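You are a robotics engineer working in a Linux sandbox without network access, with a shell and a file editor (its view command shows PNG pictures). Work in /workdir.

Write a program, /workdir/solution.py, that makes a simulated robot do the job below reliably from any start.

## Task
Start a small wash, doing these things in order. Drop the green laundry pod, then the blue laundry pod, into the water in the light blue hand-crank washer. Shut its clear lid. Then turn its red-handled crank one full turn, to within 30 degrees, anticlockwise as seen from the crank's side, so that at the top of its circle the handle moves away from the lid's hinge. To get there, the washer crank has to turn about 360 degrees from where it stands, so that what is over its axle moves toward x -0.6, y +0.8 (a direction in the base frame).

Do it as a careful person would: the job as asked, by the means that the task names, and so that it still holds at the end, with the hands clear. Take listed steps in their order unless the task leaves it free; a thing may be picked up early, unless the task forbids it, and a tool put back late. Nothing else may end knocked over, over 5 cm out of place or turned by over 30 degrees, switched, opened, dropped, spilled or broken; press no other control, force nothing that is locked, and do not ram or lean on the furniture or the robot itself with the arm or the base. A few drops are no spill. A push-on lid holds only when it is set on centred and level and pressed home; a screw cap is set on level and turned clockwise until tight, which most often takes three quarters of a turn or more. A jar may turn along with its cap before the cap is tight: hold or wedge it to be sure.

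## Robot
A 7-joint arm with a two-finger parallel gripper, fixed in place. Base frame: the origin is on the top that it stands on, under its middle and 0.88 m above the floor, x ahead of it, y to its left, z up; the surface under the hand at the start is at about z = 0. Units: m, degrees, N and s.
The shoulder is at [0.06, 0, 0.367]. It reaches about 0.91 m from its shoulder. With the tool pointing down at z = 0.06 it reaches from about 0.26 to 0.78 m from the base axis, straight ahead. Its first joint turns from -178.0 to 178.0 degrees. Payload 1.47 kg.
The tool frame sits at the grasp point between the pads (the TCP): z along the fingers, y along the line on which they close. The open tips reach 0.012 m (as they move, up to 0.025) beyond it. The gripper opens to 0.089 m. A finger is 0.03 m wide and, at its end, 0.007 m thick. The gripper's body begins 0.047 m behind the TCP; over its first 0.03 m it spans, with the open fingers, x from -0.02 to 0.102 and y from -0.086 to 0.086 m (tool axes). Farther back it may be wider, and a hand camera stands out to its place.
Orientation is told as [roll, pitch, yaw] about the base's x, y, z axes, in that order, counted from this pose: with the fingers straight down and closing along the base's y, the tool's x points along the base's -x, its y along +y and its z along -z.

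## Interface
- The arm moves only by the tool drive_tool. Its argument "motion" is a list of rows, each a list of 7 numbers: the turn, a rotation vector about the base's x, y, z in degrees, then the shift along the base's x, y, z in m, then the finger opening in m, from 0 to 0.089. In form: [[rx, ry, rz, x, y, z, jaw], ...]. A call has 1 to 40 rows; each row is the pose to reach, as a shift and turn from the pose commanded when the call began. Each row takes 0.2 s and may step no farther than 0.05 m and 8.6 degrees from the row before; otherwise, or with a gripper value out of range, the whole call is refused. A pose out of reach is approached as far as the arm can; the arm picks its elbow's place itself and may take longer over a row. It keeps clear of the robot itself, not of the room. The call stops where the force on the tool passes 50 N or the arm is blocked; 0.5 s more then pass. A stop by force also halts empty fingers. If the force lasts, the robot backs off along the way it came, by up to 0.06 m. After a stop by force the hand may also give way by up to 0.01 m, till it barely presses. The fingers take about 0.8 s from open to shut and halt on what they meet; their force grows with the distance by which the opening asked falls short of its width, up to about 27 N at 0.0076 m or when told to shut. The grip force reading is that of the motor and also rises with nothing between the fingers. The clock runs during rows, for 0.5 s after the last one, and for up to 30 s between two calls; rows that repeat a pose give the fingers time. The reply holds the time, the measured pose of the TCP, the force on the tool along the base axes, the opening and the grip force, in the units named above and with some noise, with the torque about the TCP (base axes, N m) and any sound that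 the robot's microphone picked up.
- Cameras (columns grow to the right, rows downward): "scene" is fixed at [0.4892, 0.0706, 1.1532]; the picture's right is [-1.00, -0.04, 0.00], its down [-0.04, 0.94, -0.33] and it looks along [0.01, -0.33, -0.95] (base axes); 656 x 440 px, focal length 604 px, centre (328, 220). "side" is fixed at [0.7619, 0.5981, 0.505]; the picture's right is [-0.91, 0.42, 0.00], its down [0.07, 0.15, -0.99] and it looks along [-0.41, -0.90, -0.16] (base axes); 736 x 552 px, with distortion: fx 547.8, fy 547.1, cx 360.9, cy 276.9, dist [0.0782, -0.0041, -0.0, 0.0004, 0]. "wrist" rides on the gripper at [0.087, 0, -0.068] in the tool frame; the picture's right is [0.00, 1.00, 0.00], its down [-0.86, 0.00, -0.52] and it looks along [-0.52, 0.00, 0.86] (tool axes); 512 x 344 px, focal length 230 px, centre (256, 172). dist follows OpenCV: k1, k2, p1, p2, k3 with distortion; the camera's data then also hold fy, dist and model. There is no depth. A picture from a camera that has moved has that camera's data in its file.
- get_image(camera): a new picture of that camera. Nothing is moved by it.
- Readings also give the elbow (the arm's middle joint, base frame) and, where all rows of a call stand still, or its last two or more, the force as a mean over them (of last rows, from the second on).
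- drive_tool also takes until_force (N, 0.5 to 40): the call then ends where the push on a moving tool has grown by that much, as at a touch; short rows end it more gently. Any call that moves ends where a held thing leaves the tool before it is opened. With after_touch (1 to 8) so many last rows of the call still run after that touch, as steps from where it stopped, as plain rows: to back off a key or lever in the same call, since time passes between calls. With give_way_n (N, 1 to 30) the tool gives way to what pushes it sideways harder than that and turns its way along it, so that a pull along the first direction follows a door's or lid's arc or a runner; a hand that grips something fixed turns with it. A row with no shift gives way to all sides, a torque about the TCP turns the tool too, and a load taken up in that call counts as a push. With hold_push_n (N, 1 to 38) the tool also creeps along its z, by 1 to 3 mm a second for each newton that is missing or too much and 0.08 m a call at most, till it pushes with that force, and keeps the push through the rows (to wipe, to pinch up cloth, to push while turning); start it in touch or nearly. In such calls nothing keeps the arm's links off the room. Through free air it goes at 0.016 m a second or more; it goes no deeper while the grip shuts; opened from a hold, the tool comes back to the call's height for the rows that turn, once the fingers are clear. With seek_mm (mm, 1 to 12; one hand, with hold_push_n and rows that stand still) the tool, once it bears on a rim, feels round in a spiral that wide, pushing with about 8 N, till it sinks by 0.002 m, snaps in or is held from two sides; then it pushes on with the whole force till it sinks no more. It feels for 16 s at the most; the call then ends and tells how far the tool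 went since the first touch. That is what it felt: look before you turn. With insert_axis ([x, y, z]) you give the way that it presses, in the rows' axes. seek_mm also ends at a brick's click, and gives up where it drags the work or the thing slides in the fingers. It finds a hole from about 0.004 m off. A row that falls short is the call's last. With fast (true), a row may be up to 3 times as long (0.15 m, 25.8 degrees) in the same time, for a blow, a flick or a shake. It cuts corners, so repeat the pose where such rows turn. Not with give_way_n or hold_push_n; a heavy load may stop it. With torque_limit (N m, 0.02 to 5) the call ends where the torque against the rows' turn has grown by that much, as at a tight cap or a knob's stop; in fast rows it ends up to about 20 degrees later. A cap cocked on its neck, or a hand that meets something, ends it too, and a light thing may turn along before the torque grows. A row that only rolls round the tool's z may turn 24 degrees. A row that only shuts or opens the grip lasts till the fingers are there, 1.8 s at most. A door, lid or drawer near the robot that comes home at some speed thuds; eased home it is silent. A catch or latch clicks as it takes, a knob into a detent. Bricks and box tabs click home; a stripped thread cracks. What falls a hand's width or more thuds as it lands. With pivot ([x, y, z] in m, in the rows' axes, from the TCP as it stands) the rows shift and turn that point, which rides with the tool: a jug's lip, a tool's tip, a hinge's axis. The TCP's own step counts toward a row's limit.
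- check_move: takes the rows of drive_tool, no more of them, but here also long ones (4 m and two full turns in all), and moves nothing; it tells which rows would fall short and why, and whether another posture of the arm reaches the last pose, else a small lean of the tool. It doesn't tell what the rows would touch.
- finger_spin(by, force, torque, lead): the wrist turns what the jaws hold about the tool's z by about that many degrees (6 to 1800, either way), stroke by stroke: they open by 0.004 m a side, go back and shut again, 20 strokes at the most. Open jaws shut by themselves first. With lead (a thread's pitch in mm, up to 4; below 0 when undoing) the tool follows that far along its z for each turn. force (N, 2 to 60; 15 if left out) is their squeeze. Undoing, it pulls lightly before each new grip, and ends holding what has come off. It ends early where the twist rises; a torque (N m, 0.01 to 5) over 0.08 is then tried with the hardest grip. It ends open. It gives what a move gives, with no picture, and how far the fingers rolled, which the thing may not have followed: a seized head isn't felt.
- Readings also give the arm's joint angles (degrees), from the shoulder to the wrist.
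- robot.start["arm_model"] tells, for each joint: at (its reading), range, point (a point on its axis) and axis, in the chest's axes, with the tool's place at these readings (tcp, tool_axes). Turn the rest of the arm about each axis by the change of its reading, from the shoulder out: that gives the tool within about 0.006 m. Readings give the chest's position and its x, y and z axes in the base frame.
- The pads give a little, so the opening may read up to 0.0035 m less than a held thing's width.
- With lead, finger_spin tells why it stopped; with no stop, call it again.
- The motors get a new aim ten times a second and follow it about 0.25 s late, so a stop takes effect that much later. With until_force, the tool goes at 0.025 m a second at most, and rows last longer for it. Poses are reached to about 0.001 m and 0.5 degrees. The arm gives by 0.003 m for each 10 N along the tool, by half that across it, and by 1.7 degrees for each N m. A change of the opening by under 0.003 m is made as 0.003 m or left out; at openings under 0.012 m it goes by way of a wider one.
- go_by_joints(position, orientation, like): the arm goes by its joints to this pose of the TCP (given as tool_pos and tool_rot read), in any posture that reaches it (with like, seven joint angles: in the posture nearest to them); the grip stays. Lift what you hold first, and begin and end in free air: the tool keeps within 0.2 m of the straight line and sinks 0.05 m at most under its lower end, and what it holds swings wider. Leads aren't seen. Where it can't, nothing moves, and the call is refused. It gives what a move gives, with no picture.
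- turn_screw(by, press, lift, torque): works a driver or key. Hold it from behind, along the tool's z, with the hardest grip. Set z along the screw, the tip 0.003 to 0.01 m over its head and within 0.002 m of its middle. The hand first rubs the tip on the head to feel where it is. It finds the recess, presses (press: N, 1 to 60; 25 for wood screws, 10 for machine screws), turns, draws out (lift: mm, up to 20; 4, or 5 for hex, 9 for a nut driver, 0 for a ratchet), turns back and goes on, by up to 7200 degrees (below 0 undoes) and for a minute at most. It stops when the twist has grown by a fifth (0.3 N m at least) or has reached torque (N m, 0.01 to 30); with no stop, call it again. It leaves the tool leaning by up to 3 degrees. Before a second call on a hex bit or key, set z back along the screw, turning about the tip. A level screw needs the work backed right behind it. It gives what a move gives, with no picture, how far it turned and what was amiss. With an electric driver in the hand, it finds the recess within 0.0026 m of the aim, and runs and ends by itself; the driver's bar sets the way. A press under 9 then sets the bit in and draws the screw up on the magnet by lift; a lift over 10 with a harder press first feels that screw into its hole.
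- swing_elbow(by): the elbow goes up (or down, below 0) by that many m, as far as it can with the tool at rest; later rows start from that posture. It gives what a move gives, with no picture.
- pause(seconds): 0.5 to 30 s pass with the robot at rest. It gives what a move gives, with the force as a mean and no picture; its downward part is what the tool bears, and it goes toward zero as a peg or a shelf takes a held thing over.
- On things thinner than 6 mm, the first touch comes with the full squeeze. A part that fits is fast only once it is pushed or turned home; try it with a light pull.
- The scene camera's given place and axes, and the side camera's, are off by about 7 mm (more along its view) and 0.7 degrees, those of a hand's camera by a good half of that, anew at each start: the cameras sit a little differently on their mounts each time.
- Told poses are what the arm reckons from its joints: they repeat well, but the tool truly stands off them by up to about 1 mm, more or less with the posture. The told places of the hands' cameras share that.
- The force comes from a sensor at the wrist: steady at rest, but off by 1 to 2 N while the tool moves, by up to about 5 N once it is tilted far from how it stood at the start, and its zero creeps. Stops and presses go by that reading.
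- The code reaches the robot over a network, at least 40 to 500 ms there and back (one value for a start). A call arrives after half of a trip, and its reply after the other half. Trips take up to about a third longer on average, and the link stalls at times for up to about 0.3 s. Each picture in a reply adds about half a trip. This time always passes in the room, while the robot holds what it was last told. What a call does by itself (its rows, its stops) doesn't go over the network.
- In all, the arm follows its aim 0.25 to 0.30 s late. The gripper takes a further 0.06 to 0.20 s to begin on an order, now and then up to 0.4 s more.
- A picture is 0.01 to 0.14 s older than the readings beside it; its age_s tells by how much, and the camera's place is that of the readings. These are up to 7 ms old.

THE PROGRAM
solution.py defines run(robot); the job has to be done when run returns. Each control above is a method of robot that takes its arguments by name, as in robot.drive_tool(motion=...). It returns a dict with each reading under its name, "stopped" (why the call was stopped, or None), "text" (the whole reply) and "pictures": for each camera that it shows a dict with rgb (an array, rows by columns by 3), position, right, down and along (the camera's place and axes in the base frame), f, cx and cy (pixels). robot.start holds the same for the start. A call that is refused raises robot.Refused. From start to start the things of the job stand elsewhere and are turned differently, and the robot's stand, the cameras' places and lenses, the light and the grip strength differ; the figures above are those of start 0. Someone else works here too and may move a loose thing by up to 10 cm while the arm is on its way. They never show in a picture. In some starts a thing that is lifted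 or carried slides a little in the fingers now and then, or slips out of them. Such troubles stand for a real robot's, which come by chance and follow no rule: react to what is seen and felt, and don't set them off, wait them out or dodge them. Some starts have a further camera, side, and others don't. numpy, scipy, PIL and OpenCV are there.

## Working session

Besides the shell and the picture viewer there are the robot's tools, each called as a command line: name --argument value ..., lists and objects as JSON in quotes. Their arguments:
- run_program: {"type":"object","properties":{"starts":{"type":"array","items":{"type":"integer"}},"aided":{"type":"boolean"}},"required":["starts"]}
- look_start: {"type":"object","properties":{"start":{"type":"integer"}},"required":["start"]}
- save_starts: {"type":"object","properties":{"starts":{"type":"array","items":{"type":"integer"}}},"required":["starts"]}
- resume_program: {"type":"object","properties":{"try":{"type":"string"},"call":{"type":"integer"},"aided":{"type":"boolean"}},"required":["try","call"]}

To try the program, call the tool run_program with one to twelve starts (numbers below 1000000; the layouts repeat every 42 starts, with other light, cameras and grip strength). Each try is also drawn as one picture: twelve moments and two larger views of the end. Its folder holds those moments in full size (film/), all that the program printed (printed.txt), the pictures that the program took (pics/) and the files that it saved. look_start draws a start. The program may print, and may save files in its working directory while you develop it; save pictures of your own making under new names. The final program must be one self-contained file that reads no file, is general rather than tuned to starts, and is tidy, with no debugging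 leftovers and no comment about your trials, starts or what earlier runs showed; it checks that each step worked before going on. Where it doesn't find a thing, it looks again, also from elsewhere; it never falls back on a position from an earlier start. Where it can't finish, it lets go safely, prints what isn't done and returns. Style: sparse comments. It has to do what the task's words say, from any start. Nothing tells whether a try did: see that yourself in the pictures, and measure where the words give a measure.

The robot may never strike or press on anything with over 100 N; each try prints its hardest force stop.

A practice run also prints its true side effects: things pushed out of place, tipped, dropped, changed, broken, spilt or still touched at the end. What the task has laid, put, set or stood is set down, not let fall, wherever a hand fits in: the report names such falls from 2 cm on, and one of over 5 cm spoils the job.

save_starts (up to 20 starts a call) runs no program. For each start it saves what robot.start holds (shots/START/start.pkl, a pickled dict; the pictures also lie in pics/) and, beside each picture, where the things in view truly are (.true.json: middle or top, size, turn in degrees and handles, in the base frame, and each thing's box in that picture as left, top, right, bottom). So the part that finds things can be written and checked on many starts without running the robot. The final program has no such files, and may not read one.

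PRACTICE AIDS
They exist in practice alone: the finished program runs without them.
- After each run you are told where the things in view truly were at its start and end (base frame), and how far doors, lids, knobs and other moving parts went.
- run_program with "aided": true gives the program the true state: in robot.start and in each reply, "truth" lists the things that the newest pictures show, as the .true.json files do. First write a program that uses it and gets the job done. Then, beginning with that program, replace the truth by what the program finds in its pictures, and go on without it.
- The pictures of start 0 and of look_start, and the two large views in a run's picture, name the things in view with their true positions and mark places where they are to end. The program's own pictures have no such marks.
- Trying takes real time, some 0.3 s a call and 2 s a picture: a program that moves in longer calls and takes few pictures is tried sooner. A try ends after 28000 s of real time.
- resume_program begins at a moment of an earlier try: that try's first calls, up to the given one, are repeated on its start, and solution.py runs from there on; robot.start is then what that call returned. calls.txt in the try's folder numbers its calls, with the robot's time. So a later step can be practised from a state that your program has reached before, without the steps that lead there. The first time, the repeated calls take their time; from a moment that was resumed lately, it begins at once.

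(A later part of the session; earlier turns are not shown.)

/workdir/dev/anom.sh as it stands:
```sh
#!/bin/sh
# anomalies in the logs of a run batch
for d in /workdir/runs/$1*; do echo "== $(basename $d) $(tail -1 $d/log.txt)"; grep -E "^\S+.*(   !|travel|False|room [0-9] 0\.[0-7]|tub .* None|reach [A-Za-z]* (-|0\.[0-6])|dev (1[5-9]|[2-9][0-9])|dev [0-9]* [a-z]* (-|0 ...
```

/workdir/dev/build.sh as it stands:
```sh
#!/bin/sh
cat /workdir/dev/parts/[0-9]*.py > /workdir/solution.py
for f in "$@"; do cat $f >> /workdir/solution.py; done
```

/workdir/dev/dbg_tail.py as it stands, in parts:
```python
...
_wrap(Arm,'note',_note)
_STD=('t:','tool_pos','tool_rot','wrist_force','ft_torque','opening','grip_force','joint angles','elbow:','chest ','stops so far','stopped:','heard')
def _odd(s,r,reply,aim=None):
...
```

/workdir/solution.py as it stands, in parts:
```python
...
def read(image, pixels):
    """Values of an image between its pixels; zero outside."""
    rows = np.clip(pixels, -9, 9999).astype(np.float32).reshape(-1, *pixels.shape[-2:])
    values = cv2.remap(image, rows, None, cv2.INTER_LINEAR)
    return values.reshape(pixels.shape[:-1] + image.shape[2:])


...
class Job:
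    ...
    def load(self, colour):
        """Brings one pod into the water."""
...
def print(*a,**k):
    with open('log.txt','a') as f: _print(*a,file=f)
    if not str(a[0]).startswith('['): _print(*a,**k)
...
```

```bash
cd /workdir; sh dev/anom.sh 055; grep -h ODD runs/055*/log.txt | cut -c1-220
```

```text
== 055_start1008 Done: turn the crank
[  26   8]   pods green []
[  26   8]   pods blue []
[ 100  12]    go None [3,-1,-30,163,-52,35,-30] dev 19 room 1.90
[ 102  12]    go None [3,-1,-30,163,-52,35,-30] dev 19 room 1.90
[ 138  14]   fit 1 (0.5526 -0.1586 216.6) c 0.1 [51  0  1] [0.86 0.   0.5 ] False 
[ 169  15]    go None [-21,-2,3,103,-4,79,-134] dev 15 room 1.85
[ 185  16]    ! None ['heard: click'] F [-0.4, 1.3, 0.2] pos [0.5734, -0.1329, 0.4272]
[ 201  17]    ! stopped in row 3: touch [] F [-0.3, 0.4, 1.0] pos [0.5443, -0.0708, 0.2471]
[ 242  29] reach GuideCrank 0.96 [2,16,-11,116,138,-56,-12] -0-90
[ 298  42] reach GuideCrank 1.13 [37,14,-18,155,-72,73,-113] 86-126
[ 363  56] reach GuideCrank 0.83 [-2,54,-60,94,43,104,70] 122-182
[ 433  72] reach GuideCrank 1.17 [10,35,-62,121,50,65,63] 181-241
[ 494  86] reach GuideCrank 0.75 [-11,26,-28,165,-3,-58,112] 236-276
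[ 566 101] reach TurnCrank 0.81 [-12,64,-51,50,28,110,88] 273-360
== 055_start1020 Done: turn the crank
[   8   3]    go None [-53,-17,5,86,-3,111,114] dev 0 room 0.22
[  21   8]   pods blue []
[  43  10]    go None [-7,0,14,159,0,43,1] dev 18 self 2.23
[  44  10]    go None [-7,0,14,159,0,43,1] dev 18 self 2.23
[  55  10]    ! stopped in row 9: the held thing left the tool; the commanded pose is now the measured one [] F [-0.6, -0.2, -0.2] pos [0.2772, 0.0294, 0.101]
[ 132  16]   fit 1 (0.6018 -0.2026 353.8) c -0.4 [65  0  1] [0.94 0.   0.5 ] False 
[ 181  20]    ! None ['heard: click'] F [-0.4, 0.2, -0.1] pos [0.485, -0.1513, 0.3626]
[ 201  21]    ! stopped in row 3: touch [] F [-0.1, 0.2, 1.3] pos [0.5521, -0.2356, 0.2529]
[ 230  35] reach GuideCrank 1.07 [16,39,-43,91,56,33,-48] 0-40
[ 275  50] reach TurnCrank 0.83 [23,58,-56,73,22,41,-18] 34-94
[ 346  98] reach PushCrank 1.27 [-4,52,-27,67,32,41,39] 90-120
[ 398 162] reach PushCrank 0.88 [-13,63,-27,53,42,50,52] 119-149
[ 475 246] reach TurnCrank 0.43 [17,85,-32,46,-48,66,34] 152-182
[ 527 265] reach TurnCrank 0.70 [19,79,-31,51,-39,63,31] 179-239
[ 566 269] reach GuideCrank 1.13 [22,77,-18,64,-82,72,50] 243-360
== 055_start1024 Done: turn the crank
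[   0   2] room 2 0.70 (-0.3894 -0.5031 0.8)
[  22   8]   pods green []
[  22   8]   pods blue []
[  60  12]   fit 1 (0.6378 -0.1373 8.1) c -0.5 [55  0  0] [0.92 0.   0.  ] False 
[ 142  18]    ! None ['heard: click'] F [0.0, 0.2, -0.2] pos [0.5085, -0.1128, 0.3578]
[ 159  19]    ! stopped in row 3: touch [] F [-0.3, -0.4, 1.9] pos [0.5983, -0.2056, 0.2492]
[ 183  28] reach GuideCrank 0.84 [22,44,-45,85,73,38,-63] -0-60
[ 204  29]   fit 1 (0.6362 -0.1378 8.5) c 60.2 [60  3  4] [0.92 0.75 1.  ] False 
[ 237  46] reach TurnCrank 0.83 [3,48,-15,70,-16,36,-7] 56-86
[ 306 100] reach PushCrank 1.28 [-51,79,75,54,-44,53,-35] 85-115
[ 360 176] reach PushCrank 0.58 [3,64,-20,49,-12,48,49] 114-144
[ 413 281] reach PushCrank 0.29 [-12,66,17,49,-55,56,69] 144-174
[ 447 294] reach TurnCrank 1.17 [29,80,-39,55,-32,54,26] 175-295
[ 503 297] reach GuideCrank 1.20 [36,57,-35,72,-35,51,23] 295-360
== 055_start1027 Done: turn the crank
[  14   7]   pods green []
[  14   7]   pods green []
[  14   8]   pods blue []
[  14   8]   pods blue []
[  14   8]   pods blue []
[  58  12]   fit 1 (0.5564 -0.0837 46.3) c -4.4 [53  3  0] [0.82 0.6  0.  ] False 
[ 123  52] reach Pick 0.46 [-81,-12,-4,171,-7,40,-158] 
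[ 147  55]   fit 1 (0.5561 -0.0837 48.1) c -0.0 [55  0  0] [1. 0. 0.] False 
[ 182  57]    ! None ['heard: click'] F [0.2, -0.3, 0.4] pos [0.552, -0.089, 0.4289]
[ 194  58]    ! stopped in row 3: touch [] F [-0.6, -0.6, 1.5] pos [0.637, -0.0897, 0.2487]
[ 217  70] reach GuideCrank 1.16 [14,15,-19,110,39,44,-78] -0-60
[ 239  71]   fit 1 (0.5550 -0.0831 48.3) c 55.2 [53  7  0] [0.91 1.   0.  ] False 
[ 239  71]   fit 1 (0.5550 -0.0831 48.3) c 55.2 [53  7  0] [0.91 1.   0.  ] False 
[ 263  75] reach GuideCrank 1.30 [34,72,-2,75,-95,103,61] 54-234
[ 312  89] reach TurnCrank 1.30 [2,32,24,104,-52,54,10] 231-360
== 055_start1029 Done: turn the crank
[  20   7]   pods green []
[  20   7]   pods green []
[  20   7]   pods green []
[  20   7]   pods green []
[  20   7]   pods blue []
[  20   8]   pods blue []
[  26   8]   pods green []
[  35   9]   pods green []
[  54  11]   pods green []
[  64  12]   pods green []
[  66  13]   pods green []
[  72  13]   pods green []
[  79  14]   pods green []
[  81  14]   pods green []
[ 168  26]    go None [125,3,-39,150,1,86,133] dev 18 self 1.47
[ 175  26] reach Pick 0.68 [116,35,-75,153,34,61,133] 
[ 190  28]    go None [90,-1,-13,149,24,87,140] dev 18 room 1.10
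[ 272  36]    ! None ['heard: click'] F [0.4, -0.1, 0.2] pos [0.1542, 0.4783, 0.4064]
[ 280  36]    go None [85,2,4,104,-30,74,-93] dev 16 room 2.09
[ 282  36]    go None [99,2,-11,110,-18,75,-31] dev 32 room 2.09
[ 284  36]    go None [91,1,-4,113,-13,76,1] dev 24 room 2.03
[ 285  36]    go None [91,1,-4,114,-10,77,17] dev 24 room 1.96
[ 286  36]    go None [91,1,-4,115,-9,77,24] dev 24 room 1.90
[ 286  36]   travel no way
[ 288  36]    go None [90,0,-1,117,-12,76,56] dev 22 room 2.22
[ 289  36]    go None [90,-1,0,118,-13,76,72] dev 22 self 2.23
[ 290  36]    go None [90,-1,0,118,-13,75,80] dev 22 self 2.23
[ 291  36]    go None [90,-1,0,118,-14,75,83] dev 22 self 2.23
[ 291  36]   travel no way
[ 299  36]    ! stopped in row 3: touch [] F [-0.2, -0.1, 1.2] pos [0.1089, 0.4045, 0.2481]
[ 332  51] reach GuideCrank 0.90 [88,12,0,128,136,-66,0] -0-40
[ 363  53]   fit 1 (0.1921 0.4054 304.5) c 38.5 [53  5  3] [0.91 1.   1.  ] False 
[ 363  54]   fit 1 (0.1921 0.4054 304.5) c 38.5 [53  5  3] [0.91 1.   1.  ] False 
[ 393  71] reach GuideCrank 0.71 [113,-20,-15,160,-55,80,-156] 37-77
[ 459  98] reach TurnCrank 0.99 [34,-27,32,154,-8,60,122] 75-105
[ 530 147] reach TurnCrank 1.01 [73,7,19,147,137,-47,8] 109-139
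[ 598 168] reach TurnCrank 0.78 [110,47,-80,129,49,88,55] 135-165
[ 675 206]    go None [110,2,-25,134,21,114,76] dev 15 room 2.00
[ 682 206] reach TurnCrank 0.84 [112,46,-79,128,48,79,58] 165-195
[ 754 238]    go refused [113,51,-43,79,-19,73,81] dev 15 stand 1.43
[ 763 238] reach TurnCrank 0.60 [99,57,-62,102,33,90,72] 194-224
[ 836 260] reach TurnCrank 0.85 [98,60,-59,92,23,92,78] 221-251
[ 860 262]    go refused [115,48,-59,90,13,42,109] dev 20 room 0.91
[ 927 311] reach TurnCrank 0.67 [89,69,-54,70,15,108,76] 251-281
[ 976 321]    go None [122,-3,-30,160,81,-56,65] dev 17 room 2.01
[ 978 321]    go None [124,2,-43,155,100,-38,36] dev 26 room 1.31
[ 979 321]    go None [124,2,-43,155,100,-38,36] dev 19 room 1.54
[ 990 322] reach TurnCrank 0.76 [4,-27,47,154,16,32,95] 285-315
[1029 331]    go None [68,1,23,111,-22,47,-129] dev 17 room 2.10
[1036 331] reach TurnCrank 1.14 [113,-4,-25,151,110,-44,26] 311-360
[1076 332]   fit 1 (0.1904 0.4043 302.8) c 359.8 [52  6  0] [0.91 1.   0.  ] False 
[1076 332]   fit 1 (0.1904 0.4043 302.7) c 359.7 [52  6  0] [0.91 1.   0.  ] False 
== 055_start1043 Done: turn the crank
[  16   7]   pods blue []
[  16   7]   pods blue []
[  60  10]    ! None ['heard: thud'] F [-0.3, 0.0, -0.2] pos [0.6389, -0.0837, 0.2255]
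[  76  11]    go None [-12,-2,-22,158,-34,40,57] dev 15 room 1.74
[  79  11]    go None [5,-1,-40,162,-47,34,-27] dev 30 room 1.67
[  80  11]    go None [-10,-1,-25,162,-47,34,-30] dev 16 room 1.66
[  82  11]    go None [6,-1,-41,163,-48,34,-32] dev 31 room 1.67
[  84  11]    go None [6,-1,-41,163,-48,34,-32] dev 27 room 1.41
[ 106  13]   fit 1 (0.6497 -0.0520 3.2) c -1.2 [42  0  0] [0.86 0.   0.  ] False 
[ 148  15]    ! None ['heard: click'] F [-1.2, 0.4, 0.1] pos [0.5761, -0.0468, 0.4098]
[ 165  15]    ! stopped in row 4: touch [] F [-0.1, -0.4, 1.4] pos [0.6148, -0.1347, 0.2479]
[ 194  28] reach GuideCrank 1.14 [-2,35,-3,84,14,33,-17] 1-41
[ 241  46] reach TurnCrank 1.32 [-9,48,22,65,-53,60,19] 36-66
[ 272  47]   fit 1 (0.6499 -0.0515 3.2) c 63.1 [59  5  0] [0.95 1.   0.  ] False 
[ 272  47]   fit 1 (0.6499 -0.0515 3.2) c 63.2 [59  5  0] [0.95 1.   0.  ] False 
[ 315  71] reach TurnCrank 0.70 [-2,48,1,67,-29,42,8] 63-93
[ 390 143] reach PushCrank 0.97 [-4,60,-26,52,60,59,53] 91-121
[ 445 214]    go refused [-22,60,21,61,101,95,58] dev 54 room 1.41
[ 461 215] reach PushCrank 0.86 [-22,65,-8,61,89,67,67] 119-149
[ 524 294]    go None [-27,75,0,56,93,69,-88] dev 0 room 0.31
[ 524 294] reach PushCrank 0.29 [-27,75,0,56,93,69,-88] 149-179
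[ 534 295]    go None [-26,84,-3,39,87,74,-74] dev 2 room 0.20
[ 588 370] reach TurnCrank 0.35 [29,82,-22,50,-63,65,42] 181-211
[ 641 385] reach TurnCrank 1.26 [22,78,2,50,-80,75,44] 210-330
[ 707 387] reach GuideCrank 1.31 [22,55,-19,53,-24,64,13] 330-360
== 055_start1044 Done: turn the crank
[  19   7] room 4 0.79 (-0.3640 -0.4970 0.0)
[  19   7]   pods green []
[  19   7]   pods green []
[  78  62] reach Pick 0.28 [-108,-13,-14,172,-6,36,151] 
[  84  62]    ! out of reach [] F [0.3, -0.5, -0.4] pos [-0.0287, -0.1491, 0.0405]
[ 135 122] reach Pick 0.19 [-118,-13,-2,172,-2,36,149] 
[ 207 128]   fit 1 (0.5466 -0.0483 265.1) c -0.0 [57  0  0] [0.93 0.   0.  ] False 
[ 245 132]    ! None ['heard: click'] F [0.8, -0.3, -0.6] pos [0.5422, -0.057, 0.4295]
[ 259 132]    ! stopped in row 3: touch [] F [0.1, -0.3, 1.0] pos [0.4721, -0.0948, 0.2471]
[ 284 143] reach GuideCrank 1.05 [40,32,-61,102,-6,65,75] -1-89
[ 341 161] reach GuideCrank 0.81 [18,18,-13,165,-126,79,-95] 82-122
[ 402 172] reach GuideCrank 0.83 [-54,73,58,48,-42,118,88] 117-237
[ 465 186] reach GuideCrank 1.07 [17,34,-57,123,92,54,-12] 238-278
[ 508 197] reach TurnCrank 1.32 [4,41,-25,78,-6,72,77] 275-360
[ 539 198]   fit 1 (0.5465 -0.0489 266.2) c 360.0 [53  4  0] [0.91 1.   0.  ] False 
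== 055_start1045 Done: turn the crank
[  19   7]   pods green []
[  19   7]   pods green []
[  19   7]   pods green []
[  19   7]   pods blue []
[  81  12]   fit 1 (0.6608 0.0185 203.7) c 0.4 [52  0  0] [0.9 0.  0. ] False 
[ 126  13]    ! stopped in row 9: the held thing left the tool; the commanded pose is now the measured one [] F [-0.3, -0.4, -0.3] pos [0.2472, -0.0376, 0.1061]
[ 160  24] reach Pick 0.59 [0,61,-45,113,44,101,160] 
[ 179  26]    ! the held thing left the tool; the commanded pose is now the measured one [] F [0.2, 0.2, 0.2] pos [0.2784, -0.083, 0.1455]
[ 179  26]   travel the held thing left the tool; the commanded pose is now the measured one
[ 216  29]    go None [5,-1,-4,147,15,50,-23] dev 19 edge 1.82
[ 218  29]    go None [26,-1,-22,133,8,61,-64] dev 37 edge 1.65
[ 223  29]   fit 1 (0.6599 0.0184 203.8) c 0.5 [58  3  0] [0.97 0.6  0.  ] False 
[ 269  32]    ! None ['heard: click'] F [-0.3, 0.1, -0.4] pos [0.6882, 0.0342, 0.4268]
[ 285  32]    ! stopped in row 2: touch [] F [-0.7, 0.2, 0.9] pos [0.5851, 0.0632, 0.2484]
[ 315  39] reach GuideCrank 1.32 [28,1,-37,118,3,68,-34] 0-120
[ 374  46] reach GuideCrank 1.10 [-22,5,-16,155,79,59,64] 117-297
[ 443  50] reach GuideCrank 0.96 [-14,60,-23,44,26,123,120] 297-360
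[   5   2]    ODD joints allow a turn about the tool's z of: [330.0, -90.0] [56.8, -17.8, -25.8, 85.7, -11.2, 122.8, -142.5]
[  32   8]    ODD mean force: [-0.16, 0.46, 0.18] [-14.1, -9.5, -3.3, 117.5, -7.6, 65.4, -137.8]
[  32   8]    ODD joints allow a turn about the tool's z of: [320.0, -40.0] [-14.1, -9.5, -3.3, 117.5, -7.6, 65.4, -137.8]
[  49   9]    ODD mean force: [0.02, -0.03, -0.01] [-13.9, 1.3, -16.4, 158.5, 16.4, 23.6, 46.2]
[  49   9]    ODD joints allow a turn about the tool's z of: [130.0, -220.0] [-13.9, 1.3, -16.4, 158.5, 16.4, 23.6, 46.2]
[  53   9]    ODD joints allow a turn about the tool's z of: [160.0, -280.0] [-18.1, 16.5, -6.3, 154.9, 37.6, 13.5, 29.6]
[  56   9]    ODD joints allow a turn about the tool's z of: [170.0, -280.0] [-22.8, 22.6, 0.0, 152.8, 44.4, 9.2, 23.4]
[  59   9]    ODD mean force: [-0.11, -0.11, 2.43] [-22.6, 22.4, -0.3, 152.8, 43.9, 9.5, 23.4]
[  76  11]    ODD joints allow a turn about the tool's z of: [210.0, -220.0] [4.1, 8.5, -22.1, 139.2, -29.5, 11.3, 37.0]
[  78  11]    ODD mean force: [-0.57, 0.5, 0.34] [4.1, 8.5, -22.1, 139.2, -29.7, 11.3, 37.2]
[  80  11]    ODD mean force: [-0.56, 0.46, 0.4] [4.1, 8.5, -22.1, 139.2, -29.7, 11.3, 37.2]
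[  82  11]    ODD joints allow a turn about the tool's z of: [140.0, -230.0] [5.5, -8.7, -19.6, 138.7, -26.6, 29.2, 32.8]
[  84  11]    ODD mean force: [-0.46, 0.0, 0.29] [5.5, -8.6, -19.6, 138.7, -26.6, 29.2, 32.8]
[ 109  12]    ODD mean force: [0.4, 0.88, -0.4] [10.5, 5.6, -30.6, 158.1, -45.2, 40.9, 147.8]
[ 109  12]    ODD joints allow a turn about the tool's z of: [30.0, -320.0] [10.5, 5.6, -30.6, 158.1, -45.2, 40.9, 147.8]
[ 114  12]    ODD joints allow a turn about the tool's z of: [110.0, -340.0] [7.3, 20.1, -34.0, 157.8, -54.4, 26.0, 154.1]
[ 119  12]    ODD mean force: [0.56, 0.94, 0.45] [7.3, 27.3, -36.6, 156.5, -62.1, 19.0, 158.8]
[ 122  12]    ODD joints allow a turn about the tool's z of: [20.0, -320.0] [11.9, 4.4, -32.1, 159.7, -48.6, 40.3, 147.9]
[ 144  14]    ODD joints allow a turn about the tool's z of: [300.0, -90.0] [17.8, 15.6, -32.2, 123.3, 5.2, 38.4, -86.6]
[ 146  14]    ODD mean force: [-0.25, 0.04, 0.09] [17.8, 15.5, -32.2, 123.3, 5.2, 38.4, -86.6]
[ 148  14]    ODD mean force: [-0.27, 0.08, 0.13] [17.8, 15.5, -32.2, 123.3, 5.2, 38.4, -86.6]
[ 152  14]    ODD mean force: [0.01, 0.3, 0.09] [19.8, 4.7, -33.3, 117.2, -3.0, 53.8, -81.2]
[ 185  16]    ODD joints allow a turn about the tool's z of: [250.0, -90.0] [-18.4, -4.9, 21.0, 122.1, -65.9, 58.9, -82.6]
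[ 188  16]    ODD mean force: [-0.4, 1.24, 0.22] [-18.4, -4.8, 21.0, 122.0, -65.9, 59.0, -82.7]
[ 191  16]    ODD joints allow a turn about the tool's z of: [270.0, -70.0] [-19.5, 1.1, 18.4, 103.8, -59.6, 62.3, -98.2]
[ 199  17]    ODD joints allow a turn about the tool's z of: [290.0, -100.0] [11.7, 12.0, -18.2, 116.0, -3.8, 56.2, -79.3]
[ 201  17]    ODD stopped in row 3: the force on the tool changed by as much as was asked; the commanded pose now lies on the row's line, as far along as the tool got [11.6, 12.1, -18.1, 115.9, -3.8, 56.3, -79.3]
[ 203  17]    ODD joints allow a turn about the tool's z of: [260.0, -90.0] [9.3, 10.5, -18.0, 105.2, -0.9, 70.7, -83.7]
[ 234  29]    ODD mean force: [0.19, 0.17, -0.54] [7.7, 2.8, -20.8, 103.9, -10.4, 76.7, -137.8]
[ 234  29]    ODD joints allow a turn about the tool's z of: [310.0, -30.0] [7.7, 2.8, -20.8, 103.9, -10.4, 76.7, -137.8]
[ 247  29]    ODD joints allow a turn about the tool's z of: [220.0, -180.0] [-1.1, 22.6, -13.2, 117.8, 133.6, -45.6, -8.2]
[ 248  29]    ODD mean force: [-0.07, 1.0, -0.58] [-1.1, 22.6, -13.2, 117.8, 133.6, -45.6, -8.2]
[ 251  29]    ODD joints allow a turn about the tool's z of: [100.0, -240.0] [27.6, 29.4, -22.9, 147.7, 92.2, -50.5, 70.3]
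[ 254  29]    ODD joints allow a turn about the tool's z of: [160.0, -270.0] [35.6, 45.2, -21.2, 151.0, 90.0, -55.3, 96.2]
[ 259  29]    ODD joints allow a turn about the tool's z of: [130.0, -280.0] [37.3, 63.6, -17.4, 144.4, 93.6, -60.4, 111.0]
[ 260  29]    ODD mean force: [-0.21, 2.21, 0.4] [37.3, 63.6, -17.4, 144.4, 93.6, -60.4, 111.0]
[ 294  41]    ODD mean force: [-0.22, 0.13, -0.29] [24.2, -6.3, -38.8, 110.5, -13.6, 71.3, -106.5]
[ 294  41]    ODD joints allow a turn about the tool's z of: [280.0, -70.0] [24.2, -6.3, -38.8, 110.5, -13.6, 71.3, -106.5]
< truncated lines 214-772 >
...49.4]
[ 168 124]    ODD joints allow a turn about the tool's z of: [240.0, -110.0] [-19.4, 4.3, 10.3, 140.3, 13.6, 20.2, -67.9]
[ 169 124]    ODD mean force: [0.46, -0.16, -0.46] [-19.4, 4.3, 10.3, 140.4, 13.5, 20.1, -67.5]
[ 171 124]    ODD mean force: [0.49, -0.18, -0.43] [-19.4, 4.3, 10.3, 140.4, 13.5, 20.1, -67.5]
[ 172 124]    ODD joints allow a turn about the tool's z of: [250.0, -110.0] [-19.8, -9.9, 8.7, 136.9, 12.0, 37.8, -65.8]
[ 174 124]    ODD mean force: [0.49, -0.05, -0.64] [-19.8, -9.9, 8.7, 136.8, 12.0, 37.8, -65.8]
[ 191 126]    ODD mean force: [0.39, 0.08, -0.23] [-14.6, -2.2, -1.8, 161.2, -14.3, 36.9, -19.9]
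[ 191 126]    ODD joints allow a turn about the tool's z of: [190.0, -150.0] [-14.6, -2.2, -1.8, 161.2, -14.3, 36.9, -19.9]
[ 194 126]    ODD joints allow a turn about the tool's z of: [250.0, -170.0] [-15.2, 11.4, -4.9, 162.1, -22.5, 22.6, -14.2]
[ 197 126]    ODD joints allow a turn about the tool's z of: [260.0, -180.0] [-13.7, 17.8, -8.7, 161.9, -28.9, 16.0, -11.4]
[ 199 126]    ODD mean force: [0.34, 0.07, 0.12] [-13.8, 17.5, -8.7, 162.1, -28.9, 16.0, -11.6]
[ 213 128]    ODD joints allow a turn about the tool's z of: [260.0, -90.0] [-34.8, 7.1, 25.1, 138.2, 37.9, 23.8, -88.0]
[ 214 128]    ODD mean force: [0.55, -0.17, -0.68] [-34.8, 7.1, 25.1, 138.1, 37.9, 23.8, -88.1]
[ 216 128]    ODD mean force: [0.57, -0.19, -0.6] [-34.8, 7.1, 25.1, 138.1, 37.9, 23.8, -88.1]
[ 220 128]    ODD mean force: [0.47, -0.19, -0.73] [-36.5, -8.3, 21.4, 135.9, 33.5, 41.8, -82.6]
[ 245 132]    ODD joints allow a turn about the tool's z of: [180.0, -260.0] [-2.9, -23.4, -1.4, 139.3, -27.6, 27.2, 59.7]
[ 249 132]    ODD mean force: [0.7, -0.31, -0.79] [-2.8, -23.3, -1.4, 139.2, -27.5, 27.3, 59.7]
[ 251 132]    ODD joints allow a turn about the tool's z of: [120.0, -220.0] [1.2, -2.9, -2.2, 100.4, -16.1, 55.8, 47.1]
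[ 258 132]    ODD joints allow a turn about the tool's z of: [140.0, -210.0] [-4.1, -4.2, -10.8, 136.5, 6.2, 45.5, 34.7]
[ 259 132]    ODD stopped in row 3: the force on the tool changed by as much as was asked; the commanded pose now lies on the row's line, as far along as the tool got [-4.2, -4.3, -10.8, 136.5, 6.1, 45.5, 34.7]
[ 280 143]    ODD mean force: [0.15, -0.08, -0.59] [11.0, 4.0, -14.3, 102.2, -11.1, 76.6, 153.3]
[ 280 143]    ODD joints allow a turn about the tool's z of: [20.0, -330.0] [11.0, 4.0, -14.3, 102.2, -11.1, 76.6, 153.3]
[ 288 143]    ODD joints allow a turn about the tool's z of: [140.0, -270.0] [33.9, 36.2, -57.6, 108.8, -3.8, 53.4, 74.1]
[ 290 143]    ODD mean force: [0.16, -0.07, -0.37] [33.9, 36.2, -57.6, 108.8, -3.8, 53.4, 74.1]
[ 292 143]    ODD joints allow a turn about the tool's z of: [140.0, -300.0] [57.4, 24.5, -81.0, 143.2, -10.2, 8.6, 91.1]
[ 295 143]    ODD joints allow a turn about the tool's z of: [120.0, -360.0] [46.4, 34.1, -70.1, 158.8, -4.4, -32.6, 101.7]
[ 298 143]    ODD joints allow a turn about the tool's z of: [140.0, -360.0] [30.7, 62.2, -47.2, 157.4, 14.6, -69.8, 123.7]
[ 299 143]    ODD mean force: [0.85, -0.47, -0.68] [31.3, 62.5, -47.6, 157.4, 14.7, -69.3, 124.4]
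[ 301 143]    ODD joints allow a turn about the tool's z of: [110.0, -360.0] [42.1, 54.1, -47.1, 171.3, 21.0, -71.2, 123.3]
[ 333 161]    ODD mean force: [0.5, -0.39, -0.53] [27.7, -16.9, -37.2, 123.3, -11.3, 58.2, -1.0]
[ 333 161]    ODD joints allow a turn about the tool's z of: [180.0, -210.0] [27.7, -16.9, -37.2, 123.3, -11.3, 58.2, -1.0]
[ 345 161]    ODD joints allow a turn about the tool's z of: [280.0, -200.0] [11.0, 25.2, -19.7, 154.4, -138.0, 74.4, -93.9]
[ 346 161]    ODD mean force: [-0.32, -0.09, -2.29] [11.0, 25.1, -19.7, 154.5, -138.0, 74.2, -94.0]
[ 348 161]    ODD joints allow a turn about the tool's z of: [280.0, -120.0] [10.7, 47.0, -12.5, 146.8, -128.2, 96.4, -68.7]
[ 352 161]    ODD mean force: [0.86, -0.65, -0.58] [9.3, 52.6, -11.4, 142.4, -128.6, 97.6, -67.8]
[ 387 171]    ODD mean force: [0.78, -0.28, -0.97] [-46.9, -20.4, 21.3, 125.2, 22.3, 65.6, -155.1]
[ 387 171]    ODD joints allow a turn about the tool's z of: [360.0, -20.0] [-46.9, -20.4, 21.3, 125.2, 22.3, 65.6, -155.1]
[ 407 172]    ODD joints allow a turn about the tool's z of: [100.0, -280.0] [-66.6, 70.8, 60.1, 73.4, -42.0, 104.7, 94.6]
[ 408 172]    ODD mean force: [0.25, -0.14, -0.37] [-66.6, 70.8, 60.1, 73.4, -42.0, 104.7, 94.6]
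[ 413 172]    ODD joints allow a turn about the tool's z of: [150.0, -270.0] [-94.1, 73.4, 68.4, 108.4, -60.8, 53.1, 90.5]
[ 416 172]    ODD joints allow a turn about the tool's z of: [170.0, -270.0] [-97.0, 76.5, 66.7, 112.6, -72.1, 35.7, 92.3]
[ 419 172]    ODD joints allow a turn about the tool's z of: [200.0, -270.0] [-97.7, 77.4, 63.0, 114.3, -89.3, 16.9, 102.6]
[ 420 172]    ODD mean force: [0.43, -0.55, -1.11] [-97.6, 77.4, 63.0, 114.3, -89.2, 17.0, 102.5]
[ 422 172]    ODD joints allow a turn about the tool's z of: [190.0, -270.0] [-110.9, 72.2, 70.4, 125.3, -80.4, 20.8, 94.9]
[ 453 185]    ODD mean force: [0.72, -0.1, -0.37] [-30.5, 17.7, 21.8, 81.9, -6.8, 92.1, 155.5]
[ 453 185]    ODD joints allow a turn about the tool's z of: [20.0, -360.0] [-30.5, 17.7, 21.8, 81.9, -6.8, 92.1, 155.5]
[ 469 186]    ODD joints allow a turn about the tool's z of: [190.0, -190.0] [12.2, 45.1, -48.5, 115.5, 101.9, 52.7, -13.3]
[ 470 186]    ODD mean force: [0.9, -0.4, -0.59] [12.2, 45.1, -48.5, 115.5, 101.9, 52.7, -13.3]
[ 472 186]    ODD joints allow a turn about the tool's z of: [220.0, -190.0] [8.2, 42.4, -45.9, 122.2, 123.8, 62.5, -37.9]
[ 474 186]    ODD joints allow a turn about the tool's z of: [230.0, -170.0] [4.9, 40.1, -44.1, 126.1, 131.3, 71.2, -48.2]
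[ 475 186]    ODD mean force: [0.97, -0.6, -1.28] [4.9, 40.1, -44.1, 126.1, 131.3, 71.2, -48.2]
[ 504 197]    ODD mean force: [0.72, 0.11, -0.38] [45.8, 3.1, -50.5, 101.1, -7.0, 74.4, -15.5]
[ 504 197]    ODD joints allow a turn about the tool's z of: [190.0, -160.0] [45.8, 3.1, -50.5, 101.1, -7.0, 74.4, -15.5]
[ 512 197]    ODD joints allow a turn about the tool's z of: [130.0, -270.0] [2.1, 44.2, -24.8, 85.0, -5.1, 61.2, 76.9]
[ 513 197]    ODD mean force: [0.76, 0.15, -0.05] [2.1, 44.2, -24.8, 85.0, -5.1, 61.2, 76.9]
[ 515 197]    ODD mean force: [3.14, -0.22, -0.14] [2.1, 44.1, -24.8, 85.1, -5.1, 61.0, 77.0]
[ 517 197]    ODD joints allow a turn about the tool's z of: [140.0, -290.0] [7.5, 23.6, -30.4, 120.1, -8.5, 19.2, 85.1]
[ 519 197]    ODD mean force: [0.96, -0.03, -0.35] [7.5, 23.6, -30.4, 120.1, -8.5, 19.2, 85.2]
[ 523 197]    ODD mean force: [2.92, -0.21, 0.97] [5.7, 38.7, -27.8, 89.4, -7.9, 61.5, 77.9]
[ 525 197]    ODD joints allow a turn about the tool's z of: [140.0, -280.0] [13.9, 16.5, -37.4, 126.2, -19.0, 19.6, 93.1]
[ 526 197]    ODD mean force: [1.42, -0.01, -0.28] [13.7, 16.4, -37.2, 126.1, -18.6, 20.3, 92.9]
[ 530 197]    ODD mean force: [2.22, 0.12, 1.26] [10.4, 32.3, -31.2, 97.2, -12.3, 60.8, 80.0]
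[ 534 197]    ODD mean force: [1.57, 0.02, -0.23] [19.5, 9.6, -43.4, 132.2, -34.5, 21.9, 104.9]
[ 536 197]    ODD mean force: [0.81, 0.05, -0.28] [19.5, 9.6, -43.4, 132.2, -34.5, 21.9, 104.9]
[ 537 197]    ODD joints allow a turn about the tool's z of: [60.0, -300.0] [23.6, -6.0, -41.2, 132.9, -42.1, 37.6, 109.6]
[  26   7]    ODD mean force: [-0.12, 0.11, -0.13] [-28.8, 6.2, 32.4, 97.8, -4.6, 73.1, -125.3]
[  26   7]    ODD joints allow a turn about the tool's z of: [300.0, -50.0] [-28.8, 6.2, 32.4, 97.8, -4.6, 73.1, -125.3]
[  50  10]    ODD mean force: [0.01, 0.17, 0.03] [-107.1, -12.9, 4.5, 171.2, 6.6, 41.1, 155.6]
[  50  10]    ODD joints allow a turn about the tool's z of: [20.0, -360.0] [-107.1, -12.9, 4.5, 171.2, 6.6, 41.1, 155.6]
[  54  10]    ODD joints allow a turn about the tool's z of: [20.0, -20.0] [-105.5, 4.8, 4.3, 172.4, 9.4, 22.3, 153.8]
[  57  10]    ODD joints allow a turn about the tool's z of: [20.0, -10.0] [-105.6, 13.3, 5.4, 171.8, 12.1, 14.4, 151.9]
[  59  10]    ODD mean force: [0.57, 0.19, 2.35] [-105.4, 13.1, 5.4, 171.9, 12.1, 14.4, 152.0]
[  88  12]    ODD joints allow a turn about the tool's z of: [80.0, -330.0] [2.5, 31.3, 7.5, 96.1, -29.2, 53.2, 144.4]
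[  90  12]    ODD mean force: [-0.09, -0.25, -0.1] [2.6, 31.5, 7.5, 95.9, -29.2, 53.3, 144.4]
[  92  12]    ODD mean force: [-0.08, -0.28, -0.05] [2.6, 31.5, 7.5, 95.9, -29.2, 53.3, 144.4]
[  95  12]    ODD joints allow a turn about the tool's z of: [40.0, -330.0] [4.2, 24.4, 8.6, 90.3, -25.1, 65.5, 140.1]
[  97  12]    ODD mean force: [0.04, -0.2, -0.04] [4.2, 24.6, 8.5, 90.0, -25.1, 65.6, 140.1]
[ 113  13]    ODD mean force: [-0.19, 0.04, 0.0] [2.1, 2.1, -28.5, 160.9, 21.9, 48.1, 17.9]
[ 113  13]    ODD joints allow a turn about the tool's z of: [150.0, -190.0] [2.1, 2.1, -28.5, 160.9, 21.9, 48.1, 17.9]
[ 118  13]    ODD joints allow a turn about the tool's z of: [190.0, -190.0] [3.1, 14.0, -20.3, 163.1, 42.2, 38.1, 5.0]
[ 121  13]    ODD joints allow a turn about the tool's z of: [190.0, -260.0] [2.8, 19.7, -14.8, 162.3, 50.9, 34.7, -1.1]
[ 123  13]    ODD mean force: [0.18, -0.53, 1.58] [2.8, 19.5, -15.0, 162.4, 50.7, 34.8, -1.0]
[ 126  13]    ODD stopped in row 9: the held thing left the tool; the commanded pose is now the measured one [2.3, 1.6, -27.6, 161.2, 22.1, 47.9, 17.7]
[ 128  13]    ODD mean force: [-0.34, -0.34, -0.11] [2.3, 1.6, -27.6, 161.2, 22.1, 47.9, 17.6]
[ 130  13]    ODD mean force: [-0.32, -0.33, -0.1] [2.3, 1.6, -27.6, 161.2, 22.1, 47.9, 17.6]
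[ 161  24]    ODD mean force: [-0.29, 0.28, 0.18] [-0.2, 61.2, -45.2, 113.1, 44.2, 101.2, 160.3]
[ 161  24]    ODD joints allow a turn about the tool's z of: [30.0, -360.0] [-0.2, 61.2, -45.2, 113.1, 44.2, 101.2, 160.3]
[ 171  25]    ODD mean force: [-0.19, 0.05, 0.3] [6.4, 60.7, -40.6, 125.4, 51.1, 92.2, 157.7]
[ 173  25]    ODD mean force: [-0.26, 0.04, 0.47] [6.4, 60.7, -40.6, 125.4, 51.1, 92.2, 157.7]
[ 181  26]    ODD mean force: [0.0, 0.01, 0.04] [8.8, 49.8, -43.8, 115.5, 28.7, 107.2, 131.2]
[ 183  26]    ODD mean force: [-0.01, 0.0, 0.01] [8.8, 49.8, -43.8, 115.5, 28.7, 107.2, 131.2]
[ 183  26]    ODD joints allow a turn about the tool's z of: [90.0, -360.0] [8.8, 49.8, -43.8, 115.5, 28.7, 107.2, 131.2]
[ 200  28]    ODD mean force: [-0.04, -0.03, -0.1] [-17.7, -1.2, 13.7, 161.4, 23.4, 39.7, 19.2]
[ 204  28]    ODD joints allow a turn about the tool's z of: [170.0, -260.0] [-15.8, 12.3, 16.2, 162.5, 29.4, 25.2, 14.6]
[ 208  28]    ODD joints allow a turn about the tool's z of: [180.0, -260.0] [-16.0, 18.6, 18.3, 162.4, 33.2, 18.9, 12.0]
[ 210  28]    ODD mean force: [0.01, 0.3, 2.34] [-15.8, 18.5, 18.2, 162.4, 32.9, 19.1, 12.2]
[ 230  29]    ODD joints allow a turn about the tool's z of: [340.0, -50.0] [28.7, 27.7, -26.2, 107.4, 4.5, 40.6, -132.9]
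[ 232  29]    ODD mean force: [-0.16, -0.01, -0.24] [28.8, 27.7, -26.2, 107.4, 4.5, 40.6, -132.9]
[ 234  29]    ODD mean force: [-0.15, 0.0, -0.2] [28.8, 27.7, -26.2, 107.4, 4.5, 40.6, -132.9]
[ 238  29]    ODD mean force: [-0.29, -0.12, -0.13] [32.5, 18.6, -29.5, 102.6, 0.3, 54.0, -130.9]
[ 269  32]    ODD joints allow a turn about the tool's z of: [110.0, -250.0] [35.9, 20.3, -24.7, 87.7, -36.2, 64.0, 68.8]
[ 272  32]    ODD mean force: [-0.34, 0.16, -0.4] [35.9, 20.3, -24.7, 87.7, -36.2, 64.0, 68.7]
[ 275  32]    ODD joints allow a turn about the tool's z of: [130.0, -230.0] [25.0, 25.1, -24.1, 67.1, -24.6, 72.0, 50.4]
[ 283  32]    ODD joints allow a turn about the tool's z of: [220.0, -170.0] [28.4, 22.2, -25.2, 102.4, 11.5, 64.2, -14.8]
[ 285  32]    ODD stopped in row 2: the force on the tool changed by as much as was asked; the commanded pose now lies on the row's line, as far along as the tool got [28.3, 22.2, -25.1, 102.4, 11.5, 64.3, -14.8]
[ 287  32]    ODD joints allow a turn about the tool's z of: [220.0, -160.0] [27.1, 18.8, -25.5, 95.2, 9.7, 74.5, -14.3]
[ 310  39]    ODD mean force: [-0.35, 0.28, -0.22] [20.6, 9.3, -36.9, 98.7, 23.1, 74.2, -123.8]
[ 310  39]    ODD joints allow a turn about the tool's z of: [320.0, -50.0] [20.6, 9.3, -36.9, 98.7, 23.1, 74.2, -123.8]
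[ 319  39]    ODD joints allow a turn about the tool's z of: [250.0, -140.0] [27.1, 5.4, -36.1, 126.4, 6.3, 55.7, -37.0]
[ 321  39]    ODD mean force: [-0.16, 0.33, -0.07] [27.1, 5.4, -36.1, 126.5, 6.3, 55.7, -37.0]
[ 324  39]    ODD joints allow a turn about the tool's z of: [160.0, -180.0] [34.6, -2.7, -26.8, 140.2, -37.5, 46.1, 12.3]
[ 327  39]    ODD joints allow a turn about the tool's z of: [120.0, -220.0] [38.5, 4.0, -16.4, 145.0, -66.2, 52.6, 50.6]
[ 330  39]    ODD joints allow a turn about the tool's z of: [100.0, -250.0] [48.8, 25.1, -13.3, 140.4, -75.9, 68.5, 75.1]
[ 334  39]    ODD joints allow a turn about the tool's z of: [90.0, -260.0] [54.2, 52.4, -12.9, 126.8, -73.3, 84.4, 85.2]
[ 335  39]    ODD mean force: [-0.67, 0.07, -0.71] [54.2, 52.5, -12.9, 126.7, -73.2, 84.5, 85.2]
[ 338  39]    ODD joints allow a turn about the tool's z of: [120.0, -260.0] [59.4, 53.7, -7.1, 122.3, -64.5, 90.6, 83.3]
[ 364  45]    ODD mean force: [-0.43, -0.07, -0.03] [0.0, 25.2, -15.3, 73.3, 20.6, 92.5, -131.5]
[ 364  45]    ODD joints allow a turn about the tool's z of: [320.0, -40.0] [0.0, 25.2, -15.3, 73.3, 20.6, 92.5, -131.5]
[ 378  46]    ODD joints allow a turn about the tool's z of: [110.0, -230.0] [-16.3, 16.1, -9.0, 151.0, 96.3, 56.2, 57.4]
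[ 380  46]    ODD mean force: [-0.43, 0.07, 0.22] [-16.3, 16.0, -9.0, 151.1, 96.3, 56.2, 57.4]
[ 383  46]    ODD joints allow a turn about the tool's z of: [160.0, -200.0] [-8.9, 15.8, -7.3, 153.4, 127.8, 42.3, 17.7]
[ 386  46]    ODD joints allow a turn about the tool's z of: [290.0, -220.0] [-7.9, 22.9, -11.2, 155.2, 148.4, 56.9, -18.6]
[ 389  46]    ODD joints allow a turn about the tool's z of: [350.0, -160.0] [-10.4, 32.1, -14.5, 155.5, 151.8, 79.5, -43.3]
[ 392  46]    ODD joints allow a turn about the tool's z of: [350.0, -140.0] [-12.5, 38.6, -19.3, 153.1, 146.3, 96.4, -63.7]
[ 395  46]    ODD joints allow a turn about the tool's z of: [280.0, -120.0] [-12.0, 40.4, -24.6, 151.7, 140.6, 107.1, -83.7]
[ 398  46]    ODD joints allow a turn about the tool's z of: [290.0, -100.0] [-9.1, 39.0, -28.9, 153.5, 138.0, 114.3, -105.3]
[ 400  46]    ODD mean force: [-0.56, 0.11, -0.68] [-9.2, 38.9, -28.8, 153.4, 138.0, 114.3, -105.2]
[ 430  50]    ODD mean force: [-0.47, 0.2, -0.14] [14.1, 30.8, -34.0, 68.2, 24.5, 95.3, -143.2]
[ 430  50]    ODD joints allow a turn about the tool's z of: [330.0, -30.0] [14.1, 30.8, -34.0, 68.2, 24.5, 95.3, -143.2]
[ 447  50]    ODD joints allow a turn about the tool's z of: [70.0, -340.0] [-4.3, 48.3, -25.8, 75.9, 23.8, 105.2, 115.1]
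[ 449  50]    ODD mean force: [-0.62, 0.03, -0.18] [-4.4, 48.5, -25.7, 75.7, 23.9, 105.4, 115.0]
[ 452  50]    ODD joints allow a turn about the tool's z of: [70.0, -320.0] [20.4, 23.5, -34.9, 107.2, 7.4, 75.4, 136.7]
[ 457  50]    ODD joints allow a turn about the tool's z of: [40.0, -320.0] [20.9, 19.3, -32.8, 109.9, 9.6, 78.1, 137.2]
[ 458  50]    ODD mean force: [-0.57, -0.15, -0.3] [20.8, 19.3, -32.8, 109.9, 9.6, 78.2, 137.1]
```

```bash
cd /workdir; sed -i "s/'stopped:','heard')/'stopped','heard','mean force','joints allow')/" dev/dbg_tail.py; grep -H ODD runs/055*/log.txt | grep -v -E "mean force|joints allow|stopped" | cut -c1-240 | head -20
```

```text
runs/055_start1044/log.txt:[  84  62]    ODD out of reach, approached as far as the arm can: row 3 (row 3: the arm would meet the robot's body; short by 0.007 m and 0.0 degrees) [-108.0, 11.0, -8.3, 172.5, 12.0, 11.6, 138.9]
```

```bash
cd /workdir/dev; cp -r parts parts_v3; ./build.sh; cd ..; awk 'length>120{print FILENAME":"FNR": "length}' dev/parts/*.py; python3 -m pyflakes solution.py 2>&1 | head -3; python3 - <<'E'
import re,ast,collections,glob,pickle
src=open('/workdir/solution.py').read()
words=collections.Counter(re.findall(r'[A-Za-z_]\w*',src))
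t=ast.parse(src)
names=set()
for n in ast.walk(t):
    if isinstance(n,(ast.FunctionDef,ast.ClassDef)): names.add(n.name)
    elif isinstance(n,ast.Name) and isinstance(n.ctx,ast.Store): names.add(n.id)
    elif isinstance(n,ast.Attribute) and isinstance(n.ctx,ast.Store): names.add(n.attr)
print('once:',[n for n in names if words[n]==1])
loaded={n.attr for n in ast.walk(t) if isinstance(n,ast.Attribute) and isinstance(n.ctx,ast.Load)}
stored={n.attr for n in ast.walk(t) if isinstance(n,ast.Attribute) and isinstance(n.ctx,ast.Store)}
print('attr never read:',stored-loaded)
for f in ast.walk(t):
    if isinstance(f,ast.FunctionDef):
        st={n.id for n in ast.walk(f) if isinstance(n,ast.Name) and isinstance(n.ctx,ast.Store)}|{a.arg for a in f.args.args}
        ld={n.id for n in ast.walk(f) if isinstance(n,ast.Name) and isinstance(n.ctx,ast.Load)}
        u=st-ld-{'_','self'}
        if u: print(f.name,u)
c=collections.Counter()
for p in glob.glob('/workdir/shots/*/start.pkl'):
    s=pickle.load(open(p,'rb'))
    for k,v in s['pictures'].items(): c[k,v.get('dist') is not None,v.get('model')]+=1
print(c)
E
grep -n "#" solution.py | wc -l; grep -c '"""' solution.py
```

```text
dev/parts/3_plan.py:237: 127
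dev/parts/3_plan.py:375: 126
dev/parts/3_plan.py:450: 126
dev/parts/5_things.py:41: 122
dev/parts/5_things.py:129: 122
dev/parts/6_move.py:46: 122
dev/parts/7_job.py:322: 123
dev/parts/7_job.py:339: 127
dev/parts/7_job.py:341: 122
python3.13: No module named pyflakes
once: ['run']
attr never read: {'force', 'reply'}
drop {'colour'}
Counter({('scene', False, None): 118, ('wrist', False, None): 118, ('side', True, 'radial'): 118})
18
80
```

run_program --starts '[1014]'

```text
start 1014: the simulator could not run this start; take another
```

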